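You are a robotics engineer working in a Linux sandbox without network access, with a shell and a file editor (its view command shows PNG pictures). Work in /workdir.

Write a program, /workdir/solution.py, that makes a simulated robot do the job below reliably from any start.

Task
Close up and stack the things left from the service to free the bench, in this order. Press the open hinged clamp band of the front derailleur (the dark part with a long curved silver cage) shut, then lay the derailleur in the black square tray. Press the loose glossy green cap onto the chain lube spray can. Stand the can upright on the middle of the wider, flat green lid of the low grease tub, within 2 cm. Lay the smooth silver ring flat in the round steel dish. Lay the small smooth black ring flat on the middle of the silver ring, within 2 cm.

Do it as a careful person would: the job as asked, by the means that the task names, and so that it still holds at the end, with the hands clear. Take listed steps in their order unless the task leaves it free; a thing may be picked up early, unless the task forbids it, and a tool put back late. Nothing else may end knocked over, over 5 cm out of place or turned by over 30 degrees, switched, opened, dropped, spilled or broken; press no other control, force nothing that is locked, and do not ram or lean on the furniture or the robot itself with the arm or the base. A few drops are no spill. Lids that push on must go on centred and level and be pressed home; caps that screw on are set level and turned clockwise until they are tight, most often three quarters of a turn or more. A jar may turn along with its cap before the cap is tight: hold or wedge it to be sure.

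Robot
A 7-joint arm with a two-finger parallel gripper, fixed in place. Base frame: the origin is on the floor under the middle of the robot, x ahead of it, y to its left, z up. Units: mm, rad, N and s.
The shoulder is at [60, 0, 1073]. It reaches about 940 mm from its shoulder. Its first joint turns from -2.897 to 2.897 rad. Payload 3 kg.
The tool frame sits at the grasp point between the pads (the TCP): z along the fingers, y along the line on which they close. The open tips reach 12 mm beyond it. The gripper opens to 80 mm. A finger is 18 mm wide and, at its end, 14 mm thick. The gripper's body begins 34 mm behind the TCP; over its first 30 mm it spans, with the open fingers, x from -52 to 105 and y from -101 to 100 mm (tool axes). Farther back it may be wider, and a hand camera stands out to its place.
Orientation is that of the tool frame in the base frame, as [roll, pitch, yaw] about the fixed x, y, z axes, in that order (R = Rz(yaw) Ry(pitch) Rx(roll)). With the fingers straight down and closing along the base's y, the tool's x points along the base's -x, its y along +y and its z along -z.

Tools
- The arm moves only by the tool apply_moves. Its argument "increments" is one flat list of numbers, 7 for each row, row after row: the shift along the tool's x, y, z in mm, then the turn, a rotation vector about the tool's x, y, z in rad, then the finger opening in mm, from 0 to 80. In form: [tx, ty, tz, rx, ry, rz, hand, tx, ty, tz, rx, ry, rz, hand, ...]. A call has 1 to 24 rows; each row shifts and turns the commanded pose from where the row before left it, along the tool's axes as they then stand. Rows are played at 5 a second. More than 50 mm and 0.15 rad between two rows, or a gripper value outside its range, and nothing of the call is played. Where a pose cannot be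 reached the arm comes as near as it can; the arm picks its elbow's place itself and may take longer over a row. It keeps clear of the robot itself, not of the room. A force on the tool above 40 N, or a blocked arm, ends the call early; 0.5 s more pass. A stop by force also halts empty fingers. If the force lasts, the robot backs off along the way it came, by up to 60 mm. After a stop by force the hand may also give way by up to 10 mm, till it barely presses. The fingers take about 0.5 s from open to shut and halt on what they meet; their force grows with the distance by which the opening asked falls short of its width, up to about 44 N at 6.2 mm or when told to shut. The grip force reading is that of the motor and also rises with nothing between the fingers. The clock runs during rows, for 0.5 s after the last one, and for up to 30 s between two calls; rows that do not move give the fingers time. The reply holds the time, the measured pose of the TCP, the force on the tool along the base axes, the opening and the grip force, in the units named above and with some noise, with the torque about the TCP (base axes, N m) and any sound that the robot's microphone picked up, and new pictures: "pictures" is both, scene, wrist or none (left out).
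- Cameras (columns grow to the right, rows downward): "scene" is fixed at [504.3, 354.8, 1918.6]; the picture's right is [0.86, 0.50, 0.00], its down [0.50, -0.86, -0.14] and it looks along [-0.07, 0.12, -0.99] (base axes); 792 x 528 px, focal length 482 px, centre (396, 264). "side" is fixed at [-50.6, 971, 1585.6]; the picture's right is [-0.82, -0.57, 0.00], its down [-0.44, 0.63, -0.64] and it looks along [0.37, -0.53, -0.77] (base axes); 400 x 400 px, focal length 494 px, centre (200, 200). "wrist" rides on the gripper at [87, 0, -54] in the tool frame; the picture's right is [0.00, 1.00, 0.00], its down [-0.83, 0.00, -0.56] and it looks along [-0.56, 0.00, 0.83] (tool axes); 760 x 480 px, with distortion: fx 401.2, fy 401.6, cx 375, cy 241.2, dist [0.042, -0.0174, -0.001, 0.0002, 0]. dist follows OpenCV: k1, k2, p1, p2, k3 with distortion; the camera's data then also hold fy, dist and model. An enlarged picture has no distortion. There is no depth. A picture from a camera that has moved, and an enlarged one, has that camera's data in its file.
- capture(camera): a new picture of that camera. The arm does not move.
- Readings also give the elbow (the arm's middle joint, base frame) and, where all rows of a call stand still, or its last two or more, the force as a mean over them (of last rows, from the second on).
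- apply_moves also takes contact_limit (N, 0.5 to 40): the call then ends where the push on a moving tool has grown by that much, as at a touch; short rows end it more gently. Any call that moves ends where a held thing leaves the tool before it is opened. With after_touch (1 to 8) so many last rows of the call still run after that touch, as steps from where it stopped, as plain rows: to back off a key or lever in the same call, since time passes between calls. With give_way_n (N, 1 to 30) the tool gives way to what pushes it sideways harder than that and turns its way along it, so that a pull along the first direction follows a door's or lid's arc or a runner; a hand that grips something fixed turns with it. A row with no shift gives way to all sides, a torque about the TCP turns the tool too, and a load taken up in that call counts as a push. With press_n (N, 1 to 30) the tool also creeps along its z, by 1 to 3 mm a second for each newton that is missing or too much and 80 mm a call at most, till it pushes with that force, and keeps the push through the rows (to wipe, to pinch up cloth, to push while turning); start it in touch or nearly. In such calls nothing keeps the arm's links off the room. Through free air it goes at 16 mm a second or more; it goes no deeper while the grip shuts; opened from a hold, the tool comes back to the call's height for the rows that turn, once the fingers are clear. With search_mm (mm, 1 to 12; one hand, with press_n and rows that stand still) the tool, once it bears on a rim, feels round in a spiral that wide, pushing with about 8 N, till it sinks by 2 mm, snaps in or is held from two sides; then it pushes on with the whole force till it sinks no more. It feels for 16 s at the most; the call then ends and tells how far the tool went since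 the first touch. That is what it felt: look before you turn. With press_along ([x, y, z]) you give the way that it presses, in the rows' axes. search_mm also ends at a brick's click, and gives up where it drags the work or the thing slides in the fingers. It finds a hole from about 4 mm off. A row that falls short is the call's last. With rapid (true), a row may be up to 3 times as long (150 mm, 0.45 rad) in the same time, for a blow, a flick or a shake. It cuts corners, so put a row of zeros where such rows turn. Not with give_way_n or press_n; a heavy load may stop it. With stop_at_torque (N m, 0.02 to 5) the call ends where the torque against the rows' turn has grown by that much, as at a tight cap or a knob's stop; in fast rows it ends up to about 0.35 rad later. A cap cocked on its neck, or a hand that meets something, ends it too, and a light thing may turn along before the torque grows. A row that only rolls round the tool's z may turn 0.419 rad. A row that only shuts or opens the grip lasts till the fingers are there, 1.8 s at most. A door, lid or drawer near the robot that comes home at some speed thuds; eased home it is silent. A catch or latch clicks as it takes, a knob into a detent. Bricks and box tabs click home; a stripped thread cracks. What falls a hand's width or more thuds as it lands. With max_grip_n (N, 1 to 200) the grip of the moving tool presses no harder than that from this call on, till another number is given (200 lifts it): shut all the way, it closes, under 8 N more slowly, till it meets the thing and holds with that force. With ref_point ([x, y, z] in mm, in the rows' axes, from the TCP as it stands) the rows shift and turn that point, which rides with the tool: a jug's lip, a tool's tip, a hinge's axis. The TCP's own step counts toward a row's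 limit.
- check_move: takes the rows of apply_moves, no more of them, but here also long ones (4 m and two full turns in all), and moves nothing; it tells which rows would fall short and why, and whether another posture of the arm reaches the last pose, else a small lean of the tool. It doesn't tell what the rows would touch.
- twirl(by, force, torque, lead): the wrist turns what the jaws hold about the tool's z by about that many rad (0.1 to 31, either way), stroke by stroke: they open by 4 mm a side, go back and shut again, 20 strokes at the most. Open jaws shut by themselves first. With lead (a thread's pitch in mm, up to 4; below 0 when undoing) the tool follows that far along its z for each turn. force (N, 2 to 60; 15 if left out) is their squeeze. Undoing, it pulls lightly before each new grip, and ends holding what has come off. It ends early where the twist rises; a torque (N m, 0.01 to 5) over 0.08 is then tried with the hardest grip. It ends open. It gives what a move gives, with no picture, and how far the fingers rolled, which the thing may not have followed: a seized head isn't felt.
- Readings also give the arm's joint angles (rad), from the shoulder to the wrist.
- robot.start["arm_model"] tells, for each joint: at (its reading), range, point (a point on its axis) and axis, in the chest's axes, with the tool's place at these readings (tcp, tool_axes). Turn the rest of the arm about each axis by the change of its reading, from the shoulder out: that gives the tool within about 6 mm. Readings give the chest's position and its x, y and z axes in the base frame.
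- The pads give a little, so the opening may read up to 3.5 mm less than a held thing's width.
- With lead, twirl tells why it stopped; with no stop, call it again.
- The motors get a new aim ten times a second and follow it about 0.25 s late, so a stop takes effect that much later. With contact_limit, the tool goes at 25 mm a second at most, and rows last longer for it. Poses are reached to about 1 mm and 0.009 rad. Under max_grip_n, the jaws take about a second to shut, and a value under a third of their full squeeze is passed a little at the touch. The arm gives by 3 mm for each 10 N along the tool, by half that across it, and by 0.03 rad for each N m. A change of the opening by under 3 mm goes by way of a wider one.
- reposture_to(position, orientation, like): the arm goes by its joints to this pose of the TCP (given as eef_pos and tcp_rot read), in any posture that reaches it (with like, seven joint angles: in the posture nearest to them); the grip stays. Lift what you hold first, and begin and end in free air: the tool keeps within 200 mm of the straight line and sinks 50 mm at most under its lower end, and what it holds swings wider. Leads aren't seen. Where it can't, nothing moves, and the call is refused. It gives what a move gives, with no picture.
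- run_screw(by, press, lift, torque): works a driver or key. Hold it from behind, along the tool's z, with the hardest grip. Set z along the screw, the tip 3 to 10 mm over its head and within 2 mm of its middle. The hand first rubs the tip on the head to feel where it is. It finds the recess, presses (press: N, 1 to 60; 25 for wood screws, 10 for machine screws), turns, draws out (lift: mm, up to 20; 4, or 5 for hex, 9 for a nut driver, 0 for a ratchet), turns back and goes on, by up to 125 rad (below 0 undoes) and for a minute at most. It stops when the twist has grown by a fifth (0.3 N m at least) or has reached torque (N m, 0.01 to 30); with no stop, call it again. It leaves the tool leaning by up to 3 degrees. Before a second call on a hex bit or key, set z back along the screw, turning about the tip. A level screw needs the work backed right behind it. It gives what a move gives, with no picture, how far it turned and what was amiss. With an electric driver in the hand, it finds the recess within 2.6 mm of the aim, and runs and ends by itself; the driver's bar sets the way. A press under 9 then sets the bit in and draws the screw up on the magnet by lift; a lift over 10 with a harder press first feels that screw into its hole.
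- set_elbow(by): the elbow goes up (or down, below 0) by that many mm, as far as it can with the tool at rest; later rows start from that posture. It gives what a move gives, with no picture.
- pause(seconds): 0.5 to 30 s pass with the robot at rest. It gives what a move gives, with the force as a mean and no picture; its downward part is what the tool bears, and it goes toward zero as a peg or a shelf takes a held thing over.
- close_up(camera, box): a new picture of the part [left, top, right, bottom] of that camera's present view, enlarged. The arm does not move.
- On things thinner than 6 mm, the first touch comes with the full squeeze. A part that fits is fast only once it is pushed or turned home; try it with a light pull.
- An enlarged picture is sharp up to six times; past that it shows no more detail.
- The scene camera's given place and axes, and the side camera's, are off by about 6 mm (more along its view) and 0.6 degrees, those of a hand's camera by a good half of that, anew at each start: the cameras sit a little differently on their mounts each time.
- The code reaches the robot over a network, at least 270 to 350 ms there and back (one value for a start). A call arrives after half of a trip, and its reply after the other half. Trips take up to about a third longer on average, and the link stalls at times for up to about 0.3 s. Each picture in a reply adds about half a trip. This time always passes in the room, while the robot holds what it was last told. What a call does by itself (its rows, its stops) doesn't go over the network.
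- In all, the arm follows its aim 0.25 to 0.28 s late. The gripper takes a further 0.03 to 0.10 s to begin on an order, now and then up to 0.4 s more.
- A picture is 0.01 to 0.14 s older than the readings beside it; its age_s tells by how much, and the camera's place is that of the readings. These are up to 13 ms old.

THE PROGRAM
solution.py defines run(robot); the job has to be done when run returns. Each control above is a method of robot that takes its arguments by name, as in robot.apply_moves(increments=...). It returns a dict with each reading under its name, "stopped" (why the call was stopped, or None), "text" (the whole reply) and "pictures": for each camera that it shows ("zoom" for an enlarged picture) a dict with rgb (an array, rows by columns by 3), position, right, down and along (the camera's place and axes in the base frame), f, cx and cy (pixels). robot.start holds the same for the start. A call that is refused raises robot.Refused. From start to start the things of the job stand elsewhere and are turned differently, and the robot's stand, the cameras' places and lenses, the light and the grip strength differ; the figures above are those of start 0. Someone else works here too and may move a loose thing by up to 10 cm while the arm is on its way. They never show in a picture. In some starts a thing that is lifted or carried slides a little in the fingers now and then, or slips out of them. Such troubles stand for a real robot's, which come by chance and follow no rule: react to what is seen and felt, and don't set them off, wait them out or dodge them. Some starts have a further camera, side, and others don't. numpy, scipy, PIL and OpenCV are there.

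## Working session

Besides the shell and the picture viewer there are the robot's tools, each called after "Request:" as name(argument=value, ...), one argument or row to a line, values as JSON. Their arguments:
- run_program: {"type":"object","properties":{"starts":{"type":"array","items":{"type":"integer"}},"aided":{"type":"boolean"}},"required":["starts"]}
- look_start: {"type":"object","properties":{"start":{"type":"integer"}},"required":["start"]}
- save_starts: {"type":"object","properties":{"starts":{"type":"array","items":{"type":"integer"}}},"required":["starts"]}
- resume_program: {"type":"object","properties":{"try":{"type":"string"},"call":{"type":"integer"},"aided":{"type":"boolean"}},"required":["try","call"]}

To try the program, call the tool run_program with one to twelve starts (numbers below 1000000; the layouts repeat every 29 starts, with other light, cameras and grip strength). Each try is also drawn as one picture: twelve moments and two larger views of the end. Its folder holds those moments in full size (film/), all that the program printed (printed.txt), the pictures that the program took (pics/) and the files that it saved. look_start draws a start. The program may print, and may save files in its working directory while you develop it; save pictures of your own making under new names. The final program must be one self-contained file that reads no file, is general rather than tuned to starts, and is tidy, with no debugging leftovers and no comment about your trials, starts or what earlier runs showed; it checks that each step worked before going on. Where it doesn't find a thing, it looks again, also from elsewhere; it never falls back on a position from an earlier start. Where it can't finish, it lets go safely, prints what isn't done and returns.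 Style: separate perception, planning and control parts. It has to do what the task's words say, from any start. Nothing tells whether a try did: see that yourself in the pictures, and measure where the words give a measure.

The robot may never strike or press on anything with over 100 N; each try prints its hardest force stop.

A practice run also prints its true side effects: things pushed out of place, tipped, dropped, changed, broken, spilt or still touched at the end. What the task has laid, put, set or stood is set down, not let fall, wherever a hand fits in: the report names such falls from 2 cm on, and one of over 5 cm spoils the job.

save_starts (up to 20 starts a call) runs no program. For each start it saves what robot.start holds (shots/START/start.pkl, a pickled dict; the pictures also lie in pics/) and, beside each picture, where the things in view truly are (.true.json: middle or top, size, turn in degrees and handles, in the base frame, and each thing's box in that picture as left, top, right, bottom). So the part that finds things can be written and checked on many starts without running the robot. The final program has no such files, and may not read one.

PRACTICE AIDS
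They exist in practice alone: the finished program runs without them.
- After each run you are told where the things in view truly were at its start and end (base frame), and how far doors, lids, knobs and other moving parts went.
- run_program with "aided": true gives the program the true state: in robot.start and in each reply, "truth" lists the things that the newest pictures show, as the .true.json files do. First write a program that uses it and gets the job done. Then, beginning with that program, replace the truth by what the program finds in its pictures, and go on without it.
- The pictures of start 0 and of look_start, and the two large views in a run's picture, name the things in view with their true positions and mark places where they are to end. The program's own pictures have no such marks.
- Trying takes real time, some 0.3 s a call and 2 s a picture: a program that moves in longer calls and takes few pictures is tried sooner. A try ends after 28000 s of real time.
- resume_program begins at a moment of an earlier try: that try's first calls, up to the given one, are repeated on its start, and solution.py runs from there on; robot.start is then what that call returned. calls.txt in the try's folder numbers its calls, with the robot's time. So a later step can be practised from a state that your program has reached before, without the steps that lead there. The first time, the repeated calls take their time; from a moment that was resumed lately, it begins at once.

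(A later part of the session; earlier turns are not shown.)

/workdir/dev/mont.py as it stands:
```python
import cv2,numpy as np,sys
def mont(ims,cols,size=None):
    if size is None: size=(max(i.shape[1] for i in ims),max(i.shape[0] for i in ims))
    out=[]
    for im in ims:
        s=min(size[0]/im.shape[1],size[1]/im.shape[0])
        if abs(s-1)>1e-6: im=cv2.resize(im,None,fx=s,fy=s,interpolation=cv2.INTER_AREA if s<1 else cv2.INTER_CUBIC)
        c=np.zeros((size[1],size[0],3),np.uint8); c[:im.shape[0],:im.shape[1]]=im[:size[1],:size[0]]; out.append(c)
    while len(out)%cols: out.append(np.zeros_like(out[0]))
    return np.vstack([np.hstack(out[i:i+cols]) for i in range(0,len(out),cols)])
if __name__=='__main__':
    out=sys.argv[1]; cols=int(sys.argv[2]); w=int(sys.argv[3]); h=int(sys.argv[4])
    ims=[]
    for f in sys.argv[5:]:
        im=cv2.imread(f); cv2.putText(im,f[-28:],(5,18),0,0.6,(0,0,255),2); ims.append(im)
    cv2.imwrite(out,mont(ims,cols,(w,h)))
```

View /workdir/view/m1.png

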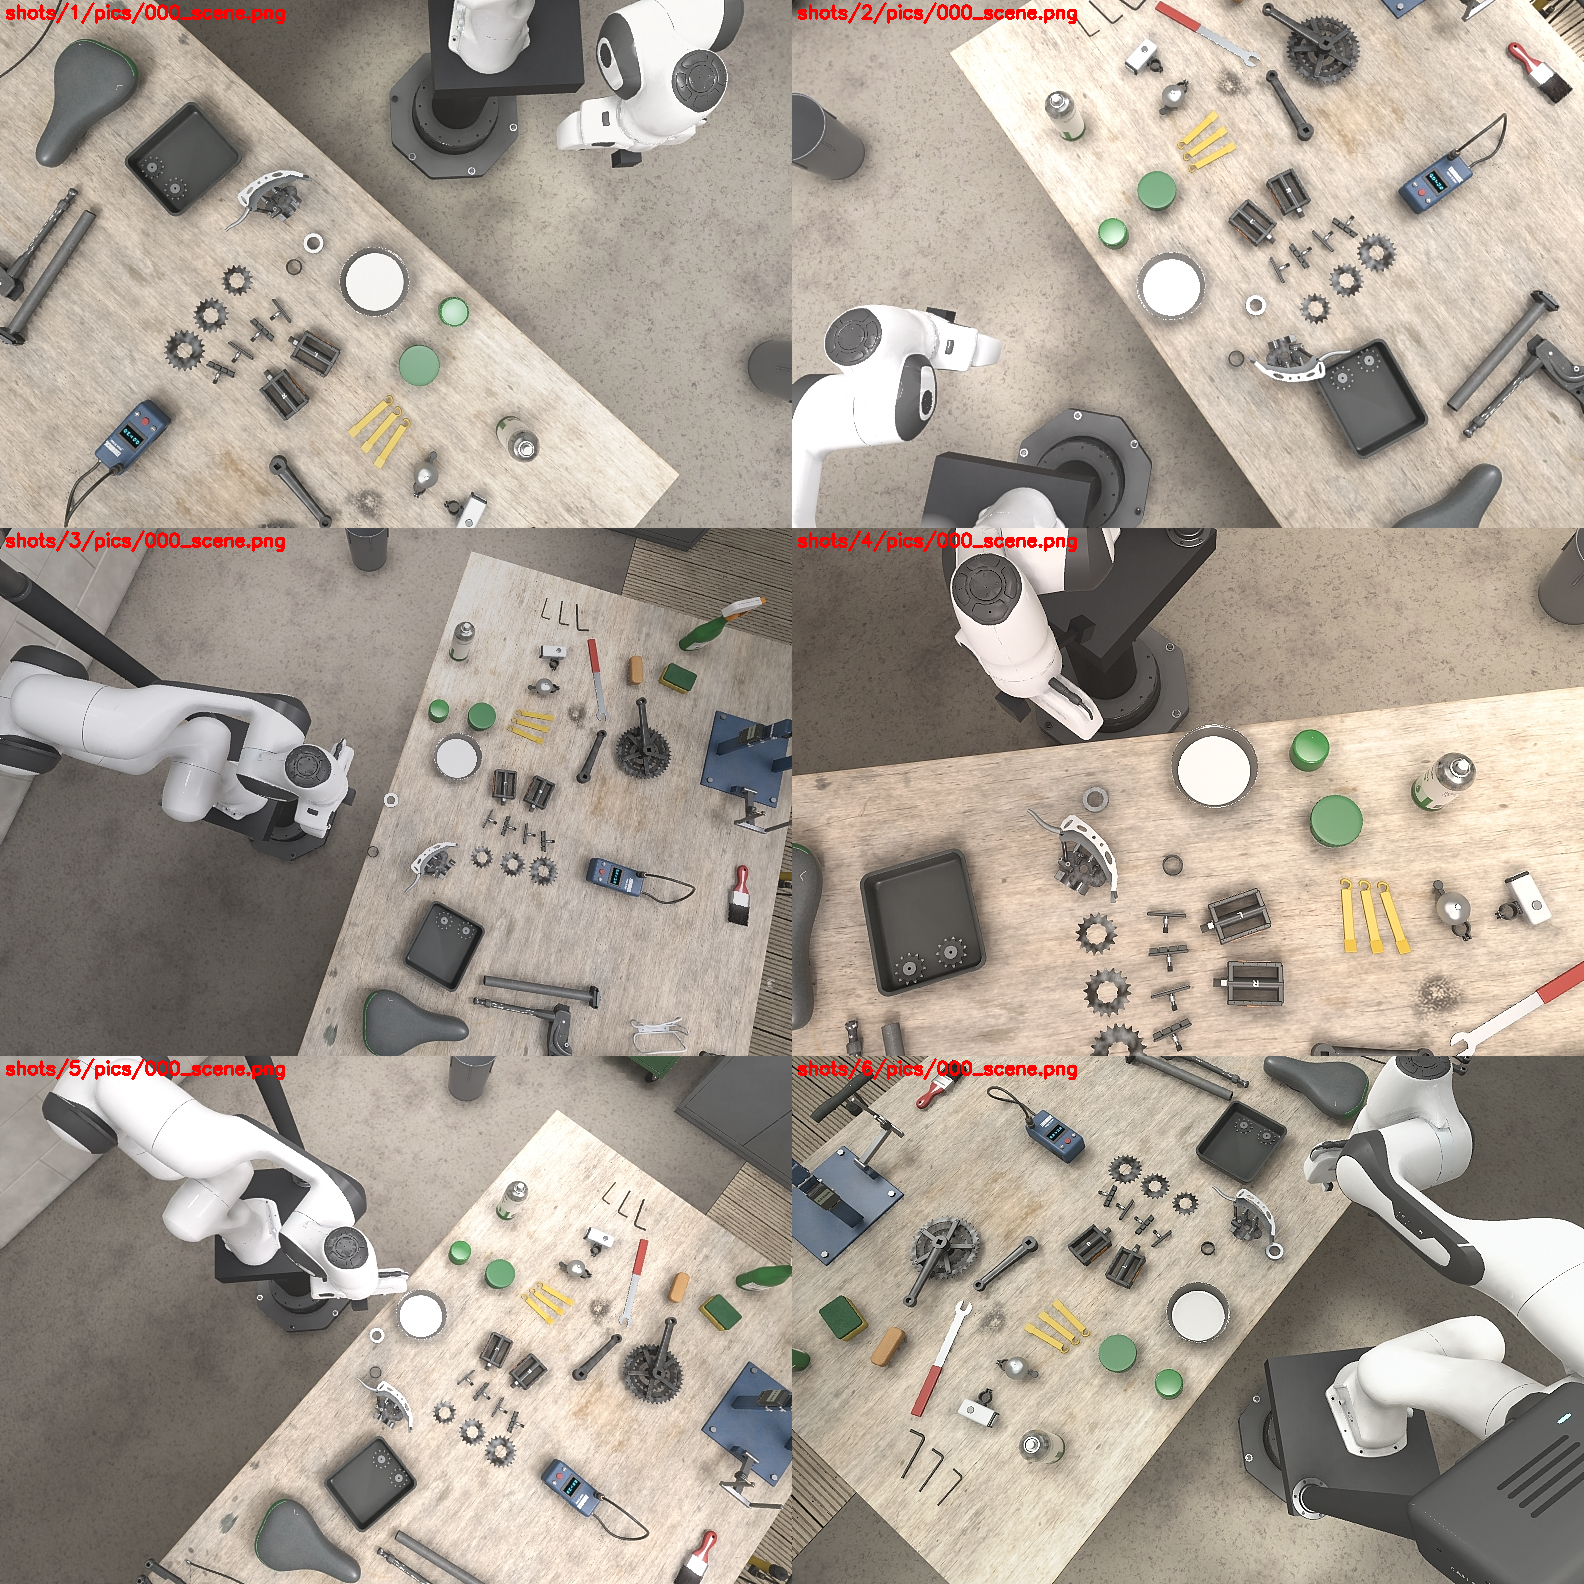

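View /workdir/view/m2.png

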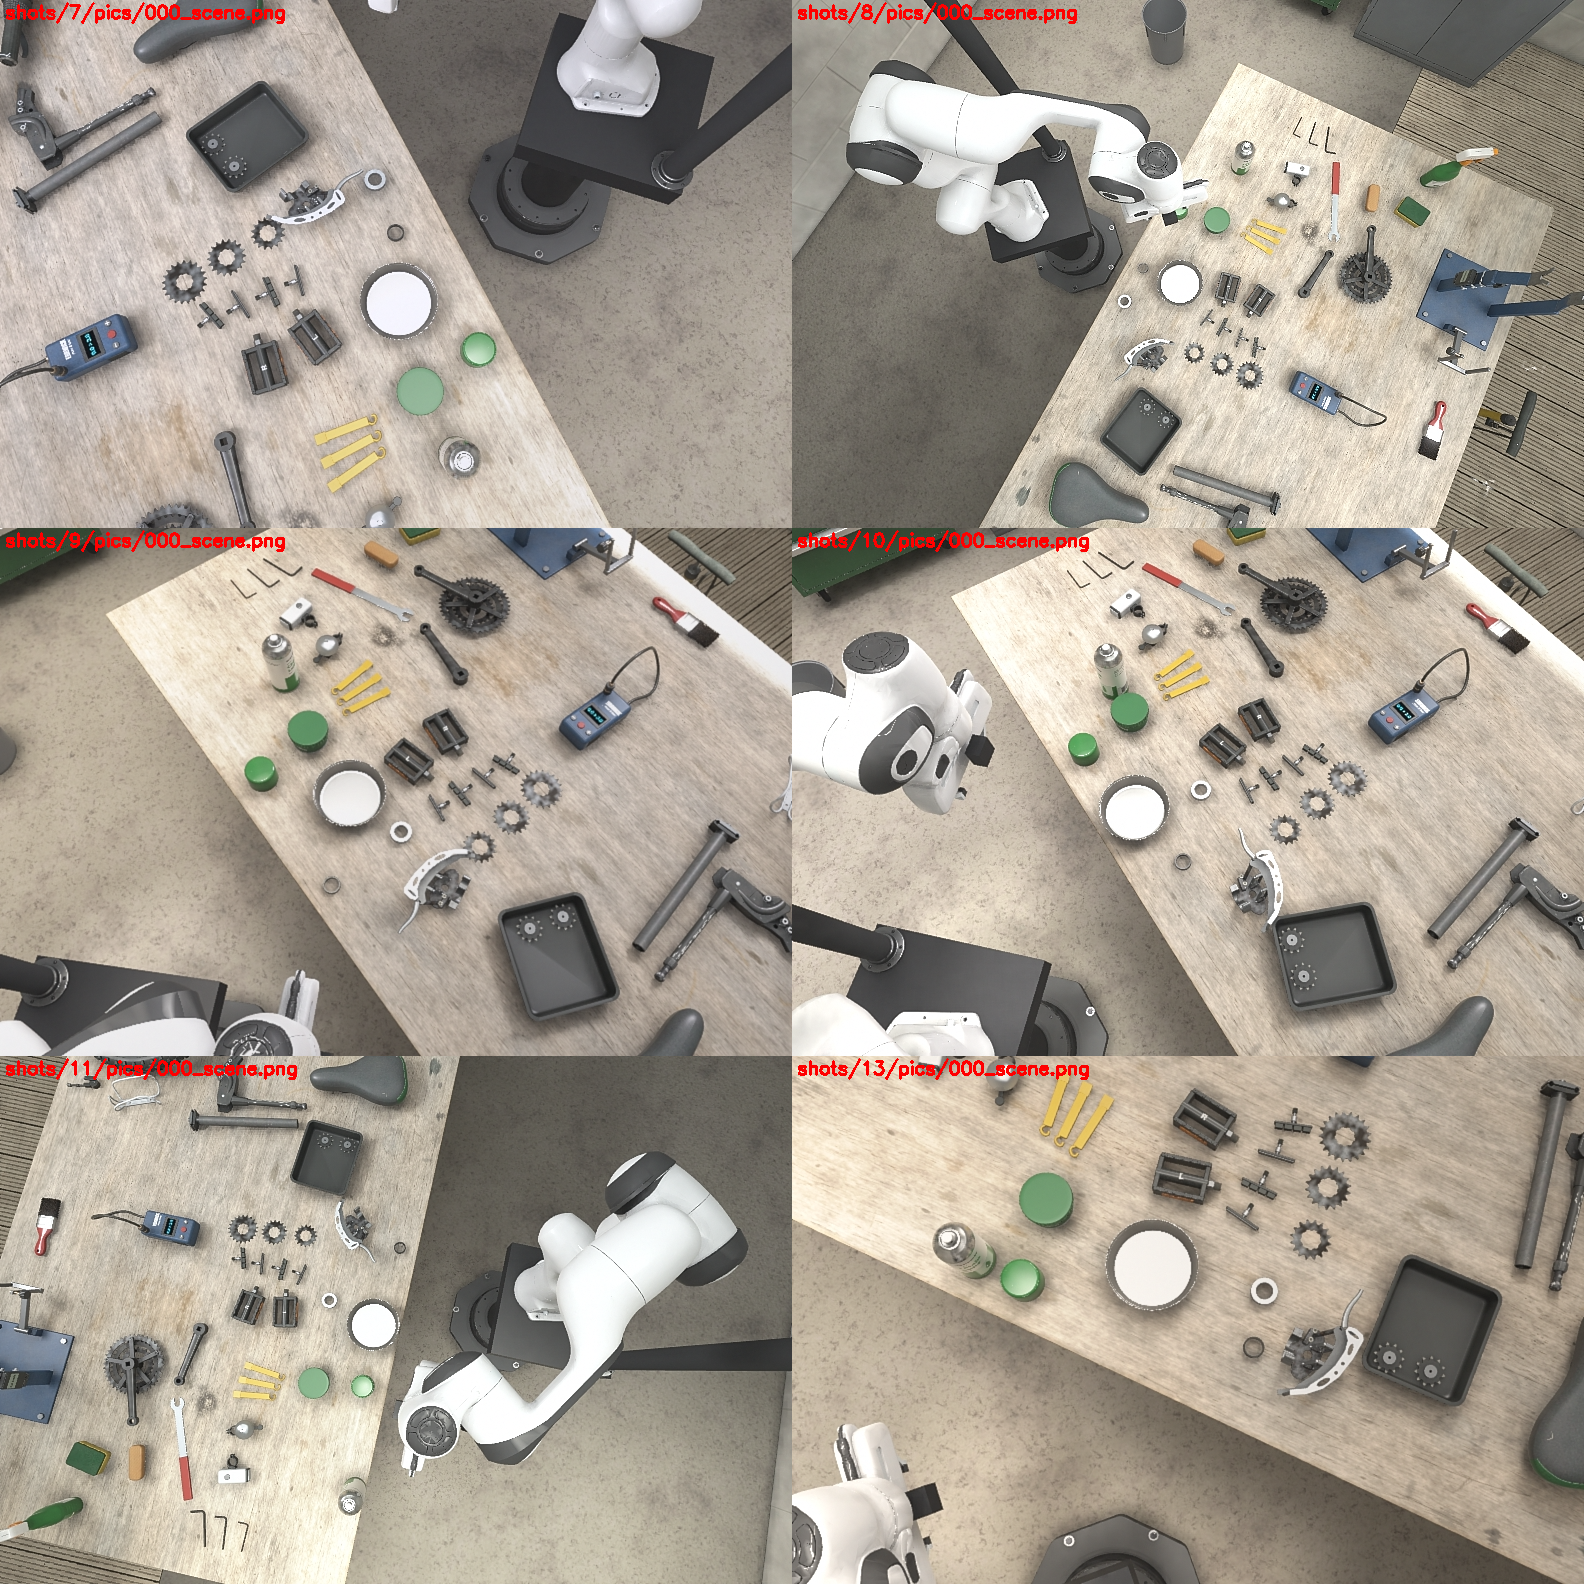

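```bash
cd /workdir; cat > dev/truth.py <<'E'
import json,glob,pickle,numpy as np
def truth(s):
    out={}
    for f in sorted(glob.glob(f'/workdir/shots/{s}/pics/*.true.json')):
        for t in json.load(open(f))['things']:
            out.setdefault(t['name'],t)
    return out
def start(s): return pickle.load(open(f'/workdir/shots/{s}/start.pkl','rb'))
E
cd dev; python3 -c "
from truth import *
names=set()
for s in range(40):
    T=truth(s); names|=set(T)
    r=lambda n:(lambda c:'%4d,%4d r%3d'%(c[0],c[1],np.hypot(c[0]-60,c[1])))(T[n].get('centre',T[n].get('top'))) if n in T else '-'*14
    print('%2d'%s,'der',r('front derailleur'),'%4d'%T['front derailleur']['yaw'],T['front derailleur']['tilt'],T['derailleur clamp band']['now'],'tray',r('gear tray'),'%4d'%T['gear tray']['yaw'],'can',r('chain lube can'),'tub',r('grease tub lid'),'cap',r('lid'),'dish',r('parts dish'),'sil',r('headset cup'),'blk',r('headset spacer'))
print(names)
T=truth(3)
for n in T:
    if 'derail' in n: print(T[n])
"
```

```text
 0 der  525, 406 r617  134 0 100.0 tray  728, 289 r727   64 can  312, 670 r715 tub  237, 746 r766 cap  156, 636 r643 dish  295, 491 r544 sil  462, 552 r682 blk  405, 384 r516
 1 der  417,-494 r609 -137 0 100.0 tray  310,-693 r736   40 can  940,  -6 r880 tub  781,-202 r748 cap -------------- dish  598,-288 r610 sil  506,-420 r612 blk  556,-466 r680
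 2 der  510,-513 r682 -153 0 100.0 tray  443,-692 r790  127 can  946,  64 r888 tub  817,-166 r774 cap  707, -85 r652 dish  610,-233 r597 sil  600,-425 r687 blk  478,-400 r578
 3 der  706, -31 r646  163 0 100.0 tray  791,-240 r769  170 can  561, 667 r834 tub  695, 460 r784 cap -------------- dish  662, 312 r678 sil  507, 118 r462 blk  506, -51 r448
 4 der  494, 448 r623 -173 0 100.0 tray  718, 312 r728  145 can   11, 847 r848 tub  166, 746 r753 cap -------------- dish  215, 526 r548 sil  384, 395 r510 blk  390, 573 r661
 5 der  607, 376 r663  145 0 100.0 tray  799, 319 r804 -145 can   21, 803 r803 tub  237, 746 r766 cap -------------- dish  341, 501 r574 sil  389, 365 r491 blk  497, 353 r561
 6 der  509, 227 r503  -40 0 100.0 tray  747, 199 r715   49 can    9, 740 r741 tub  202, 569 r586 cap -------------- dish  281, 373 r433 sil  429, 160 r402 blk  457, 326 r513
 7 der  539, 487 r683  151 0 100.0 tray  703, 403 r758  148 can  102, 868 r869 tub  202, 781 r793 cap -------------- dish  293, 633 r674 sil  424, 402 r542 blk  346, 496 r572
 8 der  643, 299 r655 -151 0 100.0 tray  835, 213 r803 -145 can  101, 786 r787 tub  272, 640 r674 cap  191, 530 r545 dish  436, 460 r594 sil  437, 269 r463 blk  347, 357 r458
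 9 der  566, 438 r669  158 0 100.0 tray  785, 344 r802 -158 can  152, 886 r890 tub  237, 746 r766 cap -------------- dish  350, 612 r677 sil  465, 552 r684 blk  343, 423 r508
10 der  538, 431 r643   37 1 100.0 tray  714, 334 r734  -69 can  142, 856 r859 tub  202, 781 r793 cap  120, 672 r674 dish  269, 551 r589 sil  398, 631 r715 blk  393, 464 r571
11 der  627, -65 r570   53 0 100.0 tray  767,-252 r750   -4 can  470, 676 r790 tub  645, 410 r714 cap  510, 390 r595 dish  519, 213 r506 sil  663, 168 r625 blk  494, -33 r435
12 der  642, 234 r627  -50 0 100.0 tray  834,  81 r778  -47 can  182, 687 r697 tub  343, 499 r573 cap -------------- dish  406, 307 r462 sil  576, 281 r587 blk  538, 173 r508
13 der  558, 445 r667  -45 0 100.0 tray  753, 405 r802  -43 can   92, 771 r771 tub  237, 817 r835 cap  155, 707 r713 dish  362, 657 r723 sil  523, 559 r725 blk  474, 477 r631
14 der  683, -57 r625   98 0 100.0 tray  753,-237 r732   89 can  527, 605 r764 tub  695, 460 r784 cap  560, 440 r666 dish  634, 269 r633 sil  533, -44 r475 blk  592, 114 r544
15 der  569, -90 r516 -125 0 100.0 tray  655,-253 r646  -91 can  561, 649 r819 tub  645, 410 r714 cap  510, 390 r595 dish  539, 245 r538 sil  545,  10 r485 blk  576,  89 r523
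16 der  544, 350 r597  -77 0 100.0 tray  764, 284 r759 -145 can   86, 793 r793 tub  202, 711 r725 cap -------------- dish  275, 544 r584 sil  483, 460 r624 blk  420, 489 r607
17 der  619, -61 r562   75 0 100.0 tray  758,-247 r740 -171 can  507, 692 r823 tub  645, 410 r714 cap -------------- dish  550, 260 r554 sil  466,  20 r406 blk  467,  94 r417
18 der  661, -72 r605  -23 0 100.0 tray  708,-276 r704   -6 can  470, 571 r702 tub  645, 410 r714 cap -------------- dish  605, 240 r595 sil  476,  66 r421 blk  483, 270 r501
19 der  394,-540 r634  -94 0 100.0 tray  281,-726 r758   54 can  808, 127 r758 tub  711,-201 r681 cap  601,-120 r554 dish  456,-261 r474 sil  416,-402 r536 blk  320,-353 r438
20 der  581, 430 r675   -8 0 100.0 tray  739, 325 r752  -41 can   49, 690 r690 tub  237, 746 r766 cap  155, 636 r643 dish  357, 599 r668 sil  481, 542 r686 blk  407, 374 r510
21 der  679, 216 r655  -40 0 100.0 tray  857, 174 r815  125 can  108, 746 r747 tub  343, 569 r635 cap -------------- dish  392, 392 r513 sil  550, 337 r594 blk  580, 146 r540
22 der  727, -77 r671  -74 0 100.0 tray  765,-307 r768 -116 can  544, 648 r808 tub  695, 360 r729 cap -------------- dish  653, 157 r613 sil  548, -53 r490 blk  521, 109 r473
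23 der  631,-115 r582  -98 0 100.0 tray  758,-302 r760  -89 can  539, 701 r849 tub  695, 410 r755 cap  560, 390 r634 dish  655, 240 r641 sil  654,  20 r594 blk  559, 113 r511
24 der  614, 186 r584   11 0 100.0 tray  835,  72 r778 -145 can  123, 704 r706 tub  272, 499 r542 cap  191, 389 r410 dish  396, 355 r488 sil  474,  88 r423 blk  351, 176 r340
25 der  691, -47 r632   76 0 100.0 tray  791,-240 r769  170 can  662, 670 r900 tub  695, 460 r784 cap -------------- dish  674, 294 r680 sil  510, 153 r475 blk  505,  71 r450
26 der  686,  46 r627   53 0 100.0 tray  757,-248 r739   97 can  692, 608 r876 tub  695, 410 r755 cap  560, 390 r634 dish  655, 240 r641 sil  524, 136 r483 blk  546, -67 r490
27 der  513, 467 r650  125 0 100.0 tray  730, 352 r756  -64 can   75, 752 r752 tub  201, 781 r793 cap  120, 672 r674 dish  297, 649 r690 sil  416, 544 r650 blk  378, 432 r536
28 der  609, -28 r549  -52 0 100.0 tray  741,-290 r740  170 can  497, 724 r845 tub  645, 410 r714 cap  510, 390 r595 dish  549, 231 r540 sil  459,  34 r400 blk  551,  91 r499
29 der  524, 407 r617  134 0 100.0 tray  727, 289 r726   64 can  312, 670 r715 tub  237, 746 r766 cap -------------- dish  295, 492 r545 sil  462, 552 r682 blk  405, 384 r516
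30 der  417,-494 r609 -137 0 100.0 tray  310,-693 r736   40 can  940,  -6 r880 tub  781,-202 r748 cap  672,-120 r623 dish  598,-288 r610 sil  506,-420 r612 blk  556,-466 r680
31 der  510,-513 r682 -153 0 100.0 tray  443,-691 r790  127 can  946,  64 r888 tub  817,-166 r774 cap  707, -85 r652 dish  610,-233 r597 sil  600,-425 r687 blk  478,-400 r578
32 der  706, -31 r646  163 0 100.0 tray  791,-240 r769  170 can  561, 667 r834 tub  695, 460 r784 cap  560, 440 r666 dish  662, 312 r678 sil  507, 118 r462 blk  506, -51 r448
33 der  494, 448 r623 -173 0 100.0 tray  718, 312 r728  145 can   11, 847 r848 tub  166, 746 r753 cap   85, 636 r636 dish  215, 526 r548 sil  384, 395 r510 blk  390, 573 r661
34 der  607, 376 r663  145 0 100.0 tray  799, 319 r804 -145 can   21, 803 r803 tub  237, 746 r766 cap -------------- dish  341, 501 r574 sil  389, 365 r491 blk  497, 353 r561
35 der  509, 227 r503  -40 0 100.0 tray  747, 199 r715   49 can    9, 740 r741 tub  202, 569 r586 cap -------------- dish  281, 373 r433 sil  429, 160 r402 blk  457, 326 r513
36 der  539, 487 r683  151 0 100.0 tray  703, 403 r758  148 can  102, 868 r869 tub  202, 781 r793 cap  120, 672 r674 dish  293, 633 r674 sil  424, 402 r542 blk  346, 496 r572
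37 der  643, 299 r655 -151 0 100.0 tray  835, 213 r803 -145 can  101, 786 r787 tub  272, 640 r674 cap  191, 530 r545 dish  436, 460 r594 sil  437, 269 r463 blk  347, 357 r458
38 der  566, 438 r669  158 0 100.0 tray  785, 344 r802 -158 can  152, 886 r890 tub  237, 746 r766 cap -------------- dish  350, 612 r677 sil  465, 552 r684 blk  343, 423 r508
39 der  538, 431 r643   37 1 100.0 tray  714, 334 r734  -69 can  142, 856 r859 tub  202, 781 r793 cap  120, 672 r674 dish  269, 551 r589 sil  398, 631 r715 blk  393, 464 r571
{'headset spacer', 'grease tub', 'derailleur clamp band', 'front derailleur', 'parts dish', 'new brake pad', 'left pedal', 'grease tub lid', 'steel parts dish', 'worn brake pad', 'left pedal spindle', '16-tooth sprocket', 'lid', 'jockey wheel', 'chain lube can', 'derailleur cage', 'derailleur cable arm', 'headset cup', 'gear tray'}
{'name': 'derailleur clamp band', 'centre': [742.0, -6.0, 798.0], 'handles': [[742.0, -7.0, 816.0]], 'moves': 'turns', 'axis': [-0.96, 0.29, 0.0], 'pivot': [739.0, -18.0, 777.0], 'now': 100.0, 'shut_open': [0.0, 100.0], 'box': [447, 331, 456, 339]}
{'name': 'front derailleur', 'centre': [706.0, -31.0, 778.0], 'size': [71.0, 106.0, 37.0], 'yaw': 163.0, 'tilt': 0, 'foot_top_z': [760.0, 797.0], 'box': [420, 323, 452, 352]}
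{'name': 'derailleur cage', 'centre': [678.0, -7.0, 802.0], 'handles': [[657.0, -10.0, 812.0]], 'moves': 'slides', 'axis': [0.0, 0.0, 1.0], 'now': -0.0, 'shut_open': [0.0, 12.0], 'box': [411, 314, 460, 347]}
{'name': 'derailleur cable arm', 'centre': [652.0, -100.0, 798.0], 'handles': [[643.0, -121.0, 798.0]], 'moves': 'turns', 'axis': [0.0, 0.0, 1.0], 'pivot': [658.0, -70.0, 798.0], 'now': -0.0, 'shut_open': [0.0, 25.0], 'box': [404, 346, 420, 365]}
```

```bash
cd /workdir; cat > dev/base.py <<'E'
import math, pickle
import numpy as np, cv2
from scipy.spatial.transform import Rotation as Rot

def unit(v):
    v=np.asarray(v,float); return v/np.linalg.norm(v)
def tool(z,x):
    z=unit(z); x=np.asarray(x,float); x=unit(x-z*(x@z)); return np.column_stack([x,np.cross(z,x),z])
def down(a): return tool([0,0,-1],[math.cos(a),math.sin(a),0])
CAM=np.array([87,0,-54.]); CAMZ=unit([-0.5623,0,0.8269])
class Arm:
    def __init__(s,robot):
        s.r=robot; s.take(robot.start); s.hand=min(80,s.last['opening']+0.2); s.n=0
    def take(s,rep):
        s.last=rep; s.p=np.array(rep['eef_pos'],float); s.R=Rot.from_euler('xyz',rep['tcp_rot']).as_matrix(); return rep
    def rows(s,p,R,hand=None,step=45,turn=0.14,p0=None,R0=None):
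        p0=s.p if p0 is None else p0; R0=s.R if R0 is None else R0
        hand=s.hand if hand is None else hand
        rv=Rot.from_matrix(R0.T@R).as_rotvec(); d=np.asarray(p,float)-p0
        n=max(1,math.ceil(np.linalg.norm(d)/step),math.ceil(np.linalg.norm(rv)/turn))
        out=[]; Rc=R0; dR=Rot.from_rotvec(rv/n).as_matrix()
        for i in range(n):
            out.append(list(Rc.T@d/n)+list(rv/n)+[hand]); Rc=Rc@dR
        return out
    def play(s,rows,**k):
        for i in range(0,len(rows),24):
            rep=s.take(s.r.apply_moves(increments=[float(x) for r in rows[i:i+24] for x in r],**k))
            s.hand=rows[i:i+24][-1][6]
            if rep['stopped']: print('STOP',rep['stopped']); break
        return rep
    def go(s,p,R=None,hand=None,step=45,turn=0.14,**k):
        R=s.R if R is None else R
        rep=s.play(s.rows(p,R,hand,step,turn),**k)
        print('go',np.round(p,1),'err',np.round(s.p-p,1),'%.3f'%np.linalg.norm(Rot.from_matrix(s.R.T@R).as_rotvec()),'F',rep['force'],'op',rep['opening'],'t',rep['time_s'])
        return rep
    def save(s,name,rep):
        pickle.dump(rep,open(name+'.pkl','wb'))
def find(rep,name):
    for t in rep.get('truth',{}).get('things',[]) if isinstance(rep.get('truth'),dict) else rep.get('truth',[]):
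        if t['name']==name: return t
def look_pose(target,dist,along,right):
    along=unit(along); right=np.asarray(right,float); right=unit(right-along*(right@along)); dn=np.cross(along,right)
    C=np.column_stack([right,dn,along])
    Ct=np.column_stack([[0,1,0],np.cross(CAMZ,[0,1,0]),CAMZ])
    R=C@Ct.T
    return np.asarray(target)-along*dist-R@CAM,R
E
cat > dev/e1.py <<'E'
def run(robot):
    a=Arm(robot)
    print(robot.start['truth'])
    d=np.array(find(robot.start,'front derailleur')['centre'])
    az=math.atan2(d[1],d[0]-60)
    k=0
    for dy,tilt in [(0,None),(0,0),(1.2,0.6),(-1.2,0.6),(2.4,0.6),(0,0.6)]:
        ang=az+dy
        h=np.array([math.cos(ang),math.sin(ang),0]); right=np.array([-h[1],h[0],0])
        t=0.3 if tilt is None else tilt
        p,R=look_pose(d+[0,0,10],230,h*math.sin(t)+np.array([0,0,-math.cos(t)]),right)
        rep=a.go(p,R,pictures='wrist')
        print(rep['text'])
        a.save(f'w{k}',rep)
        z=robot.close_up(camera='wrist',box=[225,146,525,336]); a.save(f'z{k}',z)
        print(z['text'],{k:(v if k!='rgb' else v.shape) for k,v in z['pictures']['zoom'].items()})
        k+=1
E
cat dev/base.py dev/e1.py > solution.py
```

```text
(no output)
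```

Request:
run_program(
  starts=[0],
  aided=true,
)

```text
start 0: the program ran to its end; ended at 26 s after 12 calls; force stops 0; side effects: none; picture: runs/003_start0/film.png
truly, at the start (base frame, mm): derailleur clamp band middle [569.0, 411.0, 798.0], turned to 100.0 degrees (shut 0.0, open 100.0); front derailleur middle [525.0, 406.0, 778.0], turned 134.0 degrees; gear tray top [728.0, 289.0, 763.0], turned 64.0 degrees; chain lube can middle [312.0, 670.0, 841.0], turned 77.0 degrees; grease tub lid middle [237.0, 746.0, 802.0], turned -45.0 degrees; headset cup middle [462.0, 552.0, 766.0], turned 40.0 degrees; parts dish top [295.0, 491.0, 774.0], turned 46.0 degrees; headset spacer middle [405.0, 384.0, 765.0], turned 177.0 degrees; steel parts dish middle [295.0, 491.0, 781.0], turned 46.0 degrees; lid middle [156.0, 636.0, 783.0], turned -45.0 degrees
truly, at the end (base frame, mm): derailleur clamp band middle [569.0, 411.0, 798.0], turned to 100.0 degrees (shut 0.0, open 100.0); front derailleur middle [525.0, 406.0, 778.0], turned 134.0 degrees; gear tray top [728.0, 289.0, 763.0], turned 64.0 degrees; chain lube can middle [312.0, 670.0, 841.0], turned 77.0 degrees; grease tub lid middle [237.0, 746.0, 802.0], turned -45.0 degrees; headset cup middle [462.0, 552.0, 766.0], turned 40.0 degrees; parts dish top [295.0, 491.0, 774.0], turned 46.0 degrees; headset spacer middle [405.0, 384.0, 765.0], turned 177.0 degrees; derailleur cable arm middle [444.0, 373.0, 798.0], turned to -0.0 degrees (shut 0.0, open 25.0); derailleur cage middle [512.0, 441.0, 802.0], slid to -0.0 (shut 0.0, open 12.0); 16-tooth sprocket middle [629.0, 544.0, 761.0], turned -45.0 degrees; steel parts dish middle [295.0, 491.0, 781.0], turned 46.0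 degrees; worn brake pad middle [543.0, 624.0, 765.0], turned -55.0 degrees; gear tray middle [728.0, 289.0, 777.0], turned 64.0 degrees; new brake pad middle [586.0, 665.0, 765.0], turned -46.0 degrees; left pedal spindle middle [506.0, 684.0, 772.0], turned to -0.0 degrees (shut 0.0, open 360.0)
truly, parts that move: derailleur clamp band turns from 0 (shut) to 100 (open) degrees: 100 at the start, 100 to 100 on the way, 100 at the end; derailleur cage slides from 0 (shut) to 12 (open) mm: -0 at the start, -0 to -0 on the way, -0 at the end; derailleur cable arm turns from 0 (shut) to 25 (open) degrees: -0 at the start, -0 to -0 on the way, -0 at the end; left pedal spindle turns from 0 (shut) to 360 (open) degrees: -0 at the start, -0 to -0 on the way, -0 at the end
 0.004 F [-0.2, 0.3, -0.1] op 79.8 t 14.1
time_s: 14.1
eef_pos: [488.1, 427.3, 924.1]
tcp_rot: [-3.138, 0.004, 2.659]
force: [-0.2, 0.3, -0.1]
torque: [0.0, 0.01, 0.0]
opening: 79.8
gripper_force: 0.1
joint angles: [1.154, 0.375, -0.387, 1.995, 0.188, 0.806, 1.143]
elbow: [163.4, 157.7, 1340.4]
joints allow a turn about the tool's z of: [1.396, -5.061]
chest position: [0.0, 0.0, 1073.0]
chest axes: [[1.0, 0.0, 0.0], [0.0, 1.0, 0.0], [0.0, 0.0, 1.0]]
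2.53 times; it has an f, cx and cy of its own {'position': array([410.3, 468.3, 976.8]), 'right': array([ 0.461 ,  0.8874, -0.0024]), 'down': array([ 0.7332, -0.3794,  0.5643]), 'along': array([ 0.4999, -0.2619, -0.8255]), 'f': 1014.9, 'cx': 380.0, 'cy': 239.8, 'age_s': 0.104, 'rgb': (479, 760, 3)}
go [567.7 405.  924.1] err [-33.4   6.6  -0.4] 1.101 F [-0.3, -0.1, -0.3] op 79.8 t 19.1
time_s: 19.1
eef_pos: [534.3, 411.6, 923.7]
tcp_rot: [-3.14, -0.002, 1.077]
force: [-0.3, -0.1, -0.3]
torque: [-0.02, 0.0, -0.03]
opening: 79.8
gripper_force: 0.1
joint angles: [1.796, 1.646, -1.742, 1.801, 1.609, 1.756, 2.07]
elbow: [66.6, 325.2, 1062.8]
out of reach, approached as far as the arm can: row 13 (row 13: joint 7 at its end (1 is at the shoulder); short by 4.0 mm and 0.122 rad)
joints allow a turn about the tool's z of: [0.0, -5.585]
chest position: [0.0, 0.0, 1073.0]
chest axes: [[1.0, 0.0, 0.0], [0.0, 1.0, 0.0], [0.0, 0.0, 1.0]]
2.53 times; it has an f, cx and cy of its own {'position': array([574.8, 488.6, 976.7]), 'right': array([ 8.803e-01, -4.744e-01, -6.000e-04]), 'down': array([-0.3925, -0.729 ,  0.5608]), 'along': array([-0.2666, -0.4935, -0.8279]), 'f': 1014.9, 'cx': 380.0, 'cy': 239.8, 'age_s': 0.095, 'rgb': (479, 760, 3)}
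go [492.8 377.9 924.1] err [-0.4  0.1 -1.3] 0.008 F [0.3, 0.3, 0.0] op 79.8 t 24.8
time_s: 24.8
eef_pos: [492.4, 378.0, 922.8]
tcp_rot: [3.138, -0.003, -2.42]
force: [0.3, 0.3, 0.0]
torque: [0.03, 0.03, 0.0]
opening: 79.8
gripper_force: 0.1
joint angles: [1.963, 1.255, -1.541, 2.014, 1.297, 1.417, -0.745]
elbow: [18.9, 309.3, 1170.2]
joints allow a turn about the tool's z of: [2.793, -3.316]
chest position: [0.1, 0.0, 1073.0]
chest axes: [[1.0, 0.0, -0.0001], [0.0, 1.0, 0.0], [0.0001, 0.0, 1.0]]
2.53 times; it has an f, cx and cy of its own {'position': array([426.7, 321.5, 976.1]), 'right': array([-0.6583,  0.7527,  0.0037]), 'down': array([0.6249, 0.5438, 0.5602]), 'along': array([ 0.4196,  0.3711, -0.8284]), 'f': 1014.9, 'cx': 380.0, 'cy': 239.8, 'age_s': 0.106, 'rgb': (479, 760, 3)}
```

```bash
cd /workdir; ls runs/003_start0 runs/003_start0/*/; cat runs/003_start0/calls.txt | cut -c1-200; python3 dev/mont.py view/m1.png 2 760 480 $(ls runs/003_start0/pics/*zoom*.png)
```

```text
runs/003_start0:
calls.txt
film
film.png
pics
printed.txt
solution.py
w0.pkl
w1.pkl
w2.pkl
w3.pkl
w4.pkl
w5.pkl
z0.pkl
z1.pkl
z2.pkl
z3.pkl
z4.pkl
z5.pkl

runs/003_start0/film/:
00_0s.png
01_0s.png
02_6s.png
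03_6s.png
04_14s.png
05_14s.png
06_20s.png
07_20s.png
08_26s.png
09_26s.png
10_26s.png
11_26s.png

runs/003_start0/pics/:
000_scene.json
000_scene.png
000_side.json
000_side.png
000_wrist.json
000_wrist.png
001_wrist.json
001_wrist.png
002_zoom.json
002_zoom.png
003_wrist.json
003_wrist.png
005_zoom.json
005_zoom.png
006_wrist.json
006_wrist.png
007_zoom.json
007_zoom.png
008_wrist.json
008_wrist.png
010_zoom.json
010_zoom.png
011_wrist.json
011_wrist.png
012_zoom.json
012_zoom.png
014_wrist.json
014_wrist.png
015_zoom.json
015_zoom.png
1 2.9 s apply_moves
2 3.4 s close_up
3 5.3 s apply_moves
4 5.8 s close_up
5 8.9 s apply_moves
6 9.4 s close_up
7 14.1 s apply_moves
8 14.7 s close_up
9 19.1 s apply_moves
10 19.6 s close_up
11 24.8 s apply_moves
12 25.3 s close_up
```

View /workdir/view/m1.png

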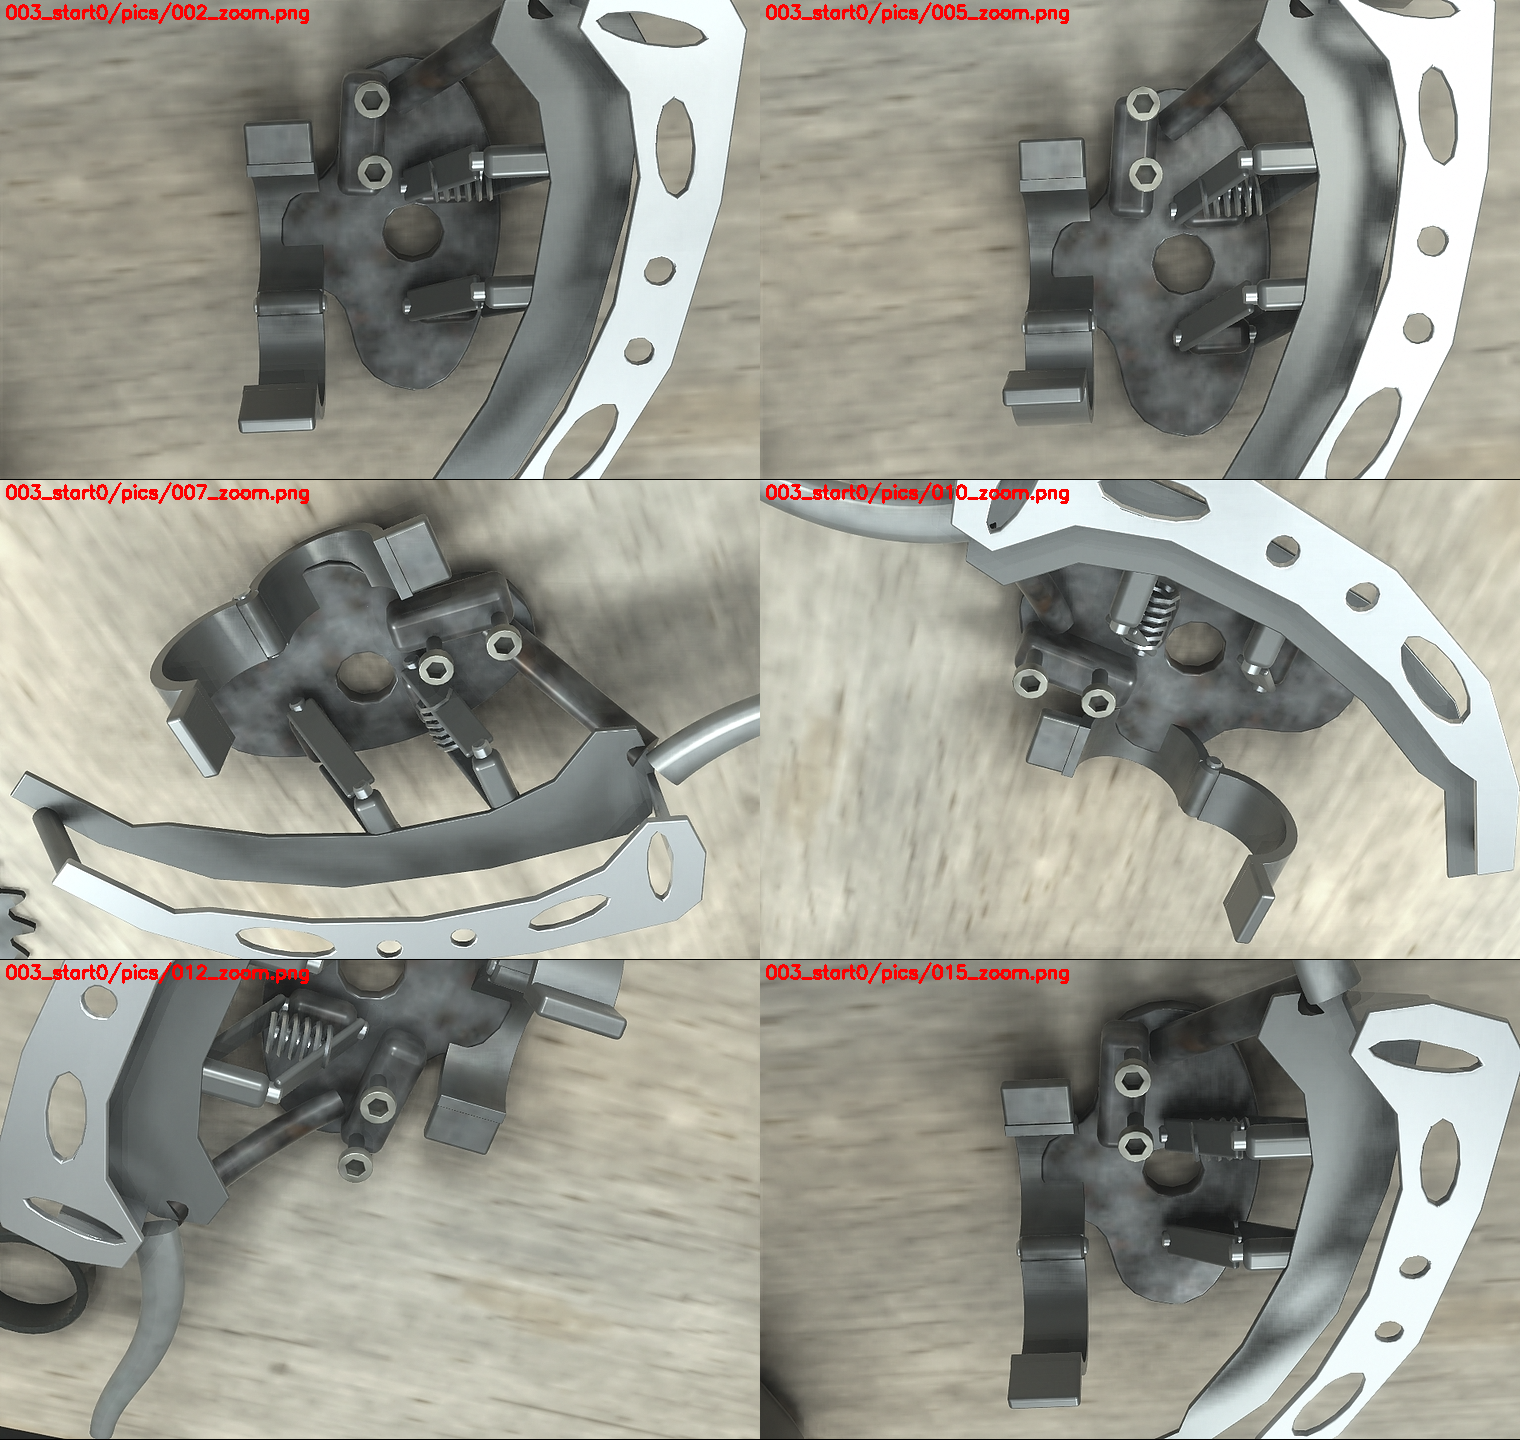

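```bash
cd /workdir; cat > dev/base.py <<'E'
import math, pickle
import numpy as np, cv2
from scipy.spatial.transform import Rotation as Rot

UP=np.array([0,0,1.])
def unit(v):
    v=np.asarray(v,float); return v/np.linalg.norm(v)
def rot(v): return Rot.from_rotvec(v).as_matrix()
def rz(a): return rot([0,0,a])
def wrap(a): return (a+math.pi)%(2*math.pi)-math.pi
def tool(z,x):
    z=unit(z); x=np.asarray(x,float); x=unit(x-z*(x@z)); return np.column_stack([x,np.cross(z,x),z])
def down(a): return tool([0,0,-1],[math.cos(a),math.sin(a),0])
def hv(a): return np.array([math.cos(a),math.sin(a),0])
CAM=np.array([87,0,-54.]); CAMZ=unit([-0.5623,0,0.8269])
SH=np.array([60,0,1073.])
def azim(p): return math.atan2(p[1]-SH[1],p[0]-SH[0])
def split(p,R):
    Q=rz(-azim(p))@R
    ax=np.cross([0,0,-1],Q[:,2]); s=np.linalg.norm(ax)
    sw=ax/s*math.atan2(s,-Q[2,2]) if s>1e-9 else np.zeros(3)
    x=(rot(-sw)@Q)[:,0]
    q7=wrap(math.pi-math.atan2(x[1],x[0])+0.785)-0.785
    return sw,q7
def join(p,sw,q7): return rz(azim(p))@rot(sw)@down(math.pi-q7)
class Kin:
    def __init__(s,start):
        m=start['arm_model']; c=np.array(start['chest position'])
        s.q0=np.array(m['at']); s.lim=np.array(m['range']); s.pt=np.array(m['point'])+c
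        s.ax=np.array([unit(a) for a in m['axis']]); s.p0=np.array(m['tcp'])+c; s.R0=np.array(m['tool_axes']).T
    def fk(s,q):
        R=np.eye(3); t=np.zeros(3); P=[];A=[]
        for i in range(7):
            P.append(R@s.pt[i]+t); A.append(R@s.ax[i])
            r=cv2.Rodrigues(s.ax[i]*(q[i]-s.q0[i]))[0]; t=t+R@(s.pt[i]-r@s.pt[i]); R=R@r
        return R@s.p0+t,R@s.R0,np.array(P),np.array(A)
    def ik(s,p,R):
        q=np.array([azim(p),0.3,0,1.8,0,0.8,split(p,R)[1]])
        lo=s.lim[:,0]+0.05; hi=s.lim[:,1]-0.05; lo[3]=0.55
        for it in range(60):
            pp,RR,P,A=s.fk(q)
            e=np.r_[(p-pp)/300,cv2.Rodrigues(R@RR.T)[0].ravel()]
            if np.linalg.norm(e)<1e-3: return q
            J=np.vstack([np.cross(A,pp-P).T/300,A.T]); J[:,2]=0
            dq=J.T@np.linalg.solve(J@J.T+1e-3*np.eye(6),e)
            q=np.clip(q+dq*min(1,0.4/np.abs(dq).max()),lo,hi)
        return None
class Arm:
    def __init__(s,robot):
        s.r=robot; s.take(robot.start); s.hand=min(80,s.last['opening']+0.2); s.n=0
        if 'arm_model' in robot.start: s.kin=Kin(robot.start)
    def take(s,rep):
        s.last=rep; s.p=np.array(rep['eef_pos'],float); s.R=Rot.from_euler('xyz',rep['tcp_rot']).as_matrix(); return rep
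    def path(s,p,R,step=45,turn=0.13,p0=None,R0=None):
        p0=s.p if p0 is None else p0; R0=s.R if R0 is None else R0; p=np.asarray(p,float)
        a,b=split(p0,R0),split(p,R)
        n=max(1,math.ceil(np.linalg.norm(p-p0)/step))
        while True:
            out=[(p0,R0)]
            for t in np.arange(1,n+1)/n:
                q=p0+(p-p0)*t; out.append((q,join(q,a[0]+(b[0]-a[0])*t,a[1]+(b[1]-a[1])*t)))
            if max(np.linalg.norm(Rot.from_matrix(u[1].T@v[1]).as_rotvec()) for u,v in zip(out,out[1:]))<=turn: return out[1:]
            n+=1
    def rows(s,poses,hand=None):
        hand=s.hand if hand is None else hand
        out=[]; p0,R0=s.p,s.R
        for p,R in poses:
            out.append(list(R0.T@(p-p0))+list(Rot.from_matrix(R0.T@R).as_rotvec())+[hand]); p0,R0=p,R
        return out
    def play(s,rows,**k):
        for i in range(0,len(rows),24):
            kk=dict(k)
            if i+24<len(rows): kk.pop('pictures',None)
            rep=s.take(s.r.apply_moves(increments=[float(x) for r in rows[i:i+24] for x in r],**kk))
            s.hand=rows[i:i+24][-1][6]
            if rep['stopped']: print('STOP',rep['stopped']); break
            if 'out of reach' in rep['text']: print([l for l in rep['text'].split('\n') if 'out of reach' in l])
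        return rep
    def go(s,p,R=None,hand=None,step=45,turn=0.13,**k):
        R=s.R if R is None else R; p=np.asarray(p,float)
        rep=s.play(s.rows(s.path(p,R,step,turn),hand),**k)
        print('go',np.round(p,1),'err',np.round(s.p-p,1),'%.3f'%np.linalg.norm(Rot.from_matrix(s.R.T@R).as_rotvec()),'F',rep['force'],'op',rep['opening'],'t',rep['time_s'],'q',np.round(rep['joint angles'],2))
        return rep
    def grip(s,w,**k):
        rep=s.play([[0]*6+[w]]*2,**k); print('grip',w,rep['opening'],rep['gripper_force'],rep['force']); return rep
    def save(s,name,rep):
        pickle.dump(rep,open(name+'.pkl','wb'))
    def zoom(s,name,target,half):
        Rc=s.R@CT; pc=s.p+s.R@CAM; c=Rc.T@(np.asarray(target)-pc); u=375+401*c[0]/c[2]; v=241+401*c[1]/c[2]; h=401*half/c[2]
        z=s.take(s.r.close_up(camera='wrist',box=[max(0,int(u-h*1.2)),max(0,int(v-h)),min(760,int(u+h*1.2)),min(480,int(v+h))])); s.save(name,z); return z
def find(rep,name):
    for t in rep.get('truth',{}).get('things',[]) if isinstance(rep.get('truth'),dict) else rep.get('truth',[]):
        if t['name']==name: return t
CT=np.column_stack([[0,1,0],np.cross(CAMZ,[0,1,0]),CAMZ])
def look_from(target,dist,R): return np.asarray(target)-R@CAMZ*dist-R@CAM
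def lean(a,t): return rz(a)@rot([0,-t,0])@down(0)
E
cat > dev/t1.py <<'E'
from base import *
from truth import *
k=Kin(start(0))
print(k.fk(k.q0)[:2]); print(k.fk([1.154, 0.375, -0.387, 1.995, 0.188, 0.806, 1.143])[0], split(np.array([488.1, 427.3, 924.1]),Rot.from_euler('xyz',[-3.138, 0.004, 2.659]).as_matrix()))
for z in (790,920,1000,1080):
  for t in (0,15,25,34,45,55,65):
    rs=[r for r in range(250,1000,10) if k.ik(np.array([60+r,0,z]),lean(0,math.radians(t))) is not None]
    print(z,t,rs[0],rs[-1])
E
cd dev; time python3 t1.py
```

```text
(array([ 107.8,  407.4, 1157. ]), array([[-1.e+00, -1.e-04, -1.e-04],
       [-1.e-04,  1.e+00, -1.e-04],
       [ 1.e-04, -1.e-04, -1.e+00]]))
[488.27768194 427.83239861 924.88291754] (array([-0.00489142,  0.00223184,  0.        ]), 1.267062767606614)
790 0 310 800
790 15 350 840
790 25 420 870
790 34 550 880
790 45 680 890
790 55 780 890
790 65 840 880
920 0 320 800
920 15 370 850
920 25 400 880
920 34 420 900
920 45 560 920
920 55 710 930
920 65 820 920
1000 0 280 790
1000 15 350 840
1000 25 390 880
1000 34 420 900
1000 45 440 920
1000 55 620 930
1000 65 770 940
1080 0 250 770
1080 15 280 830
1080 25 340 860
1080 34 380 890
1080 45 420 920
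1080 55 450 930
1080 65 680 940
real	0m28.216s
user	0m28.081s
sys	0m0.128s
```

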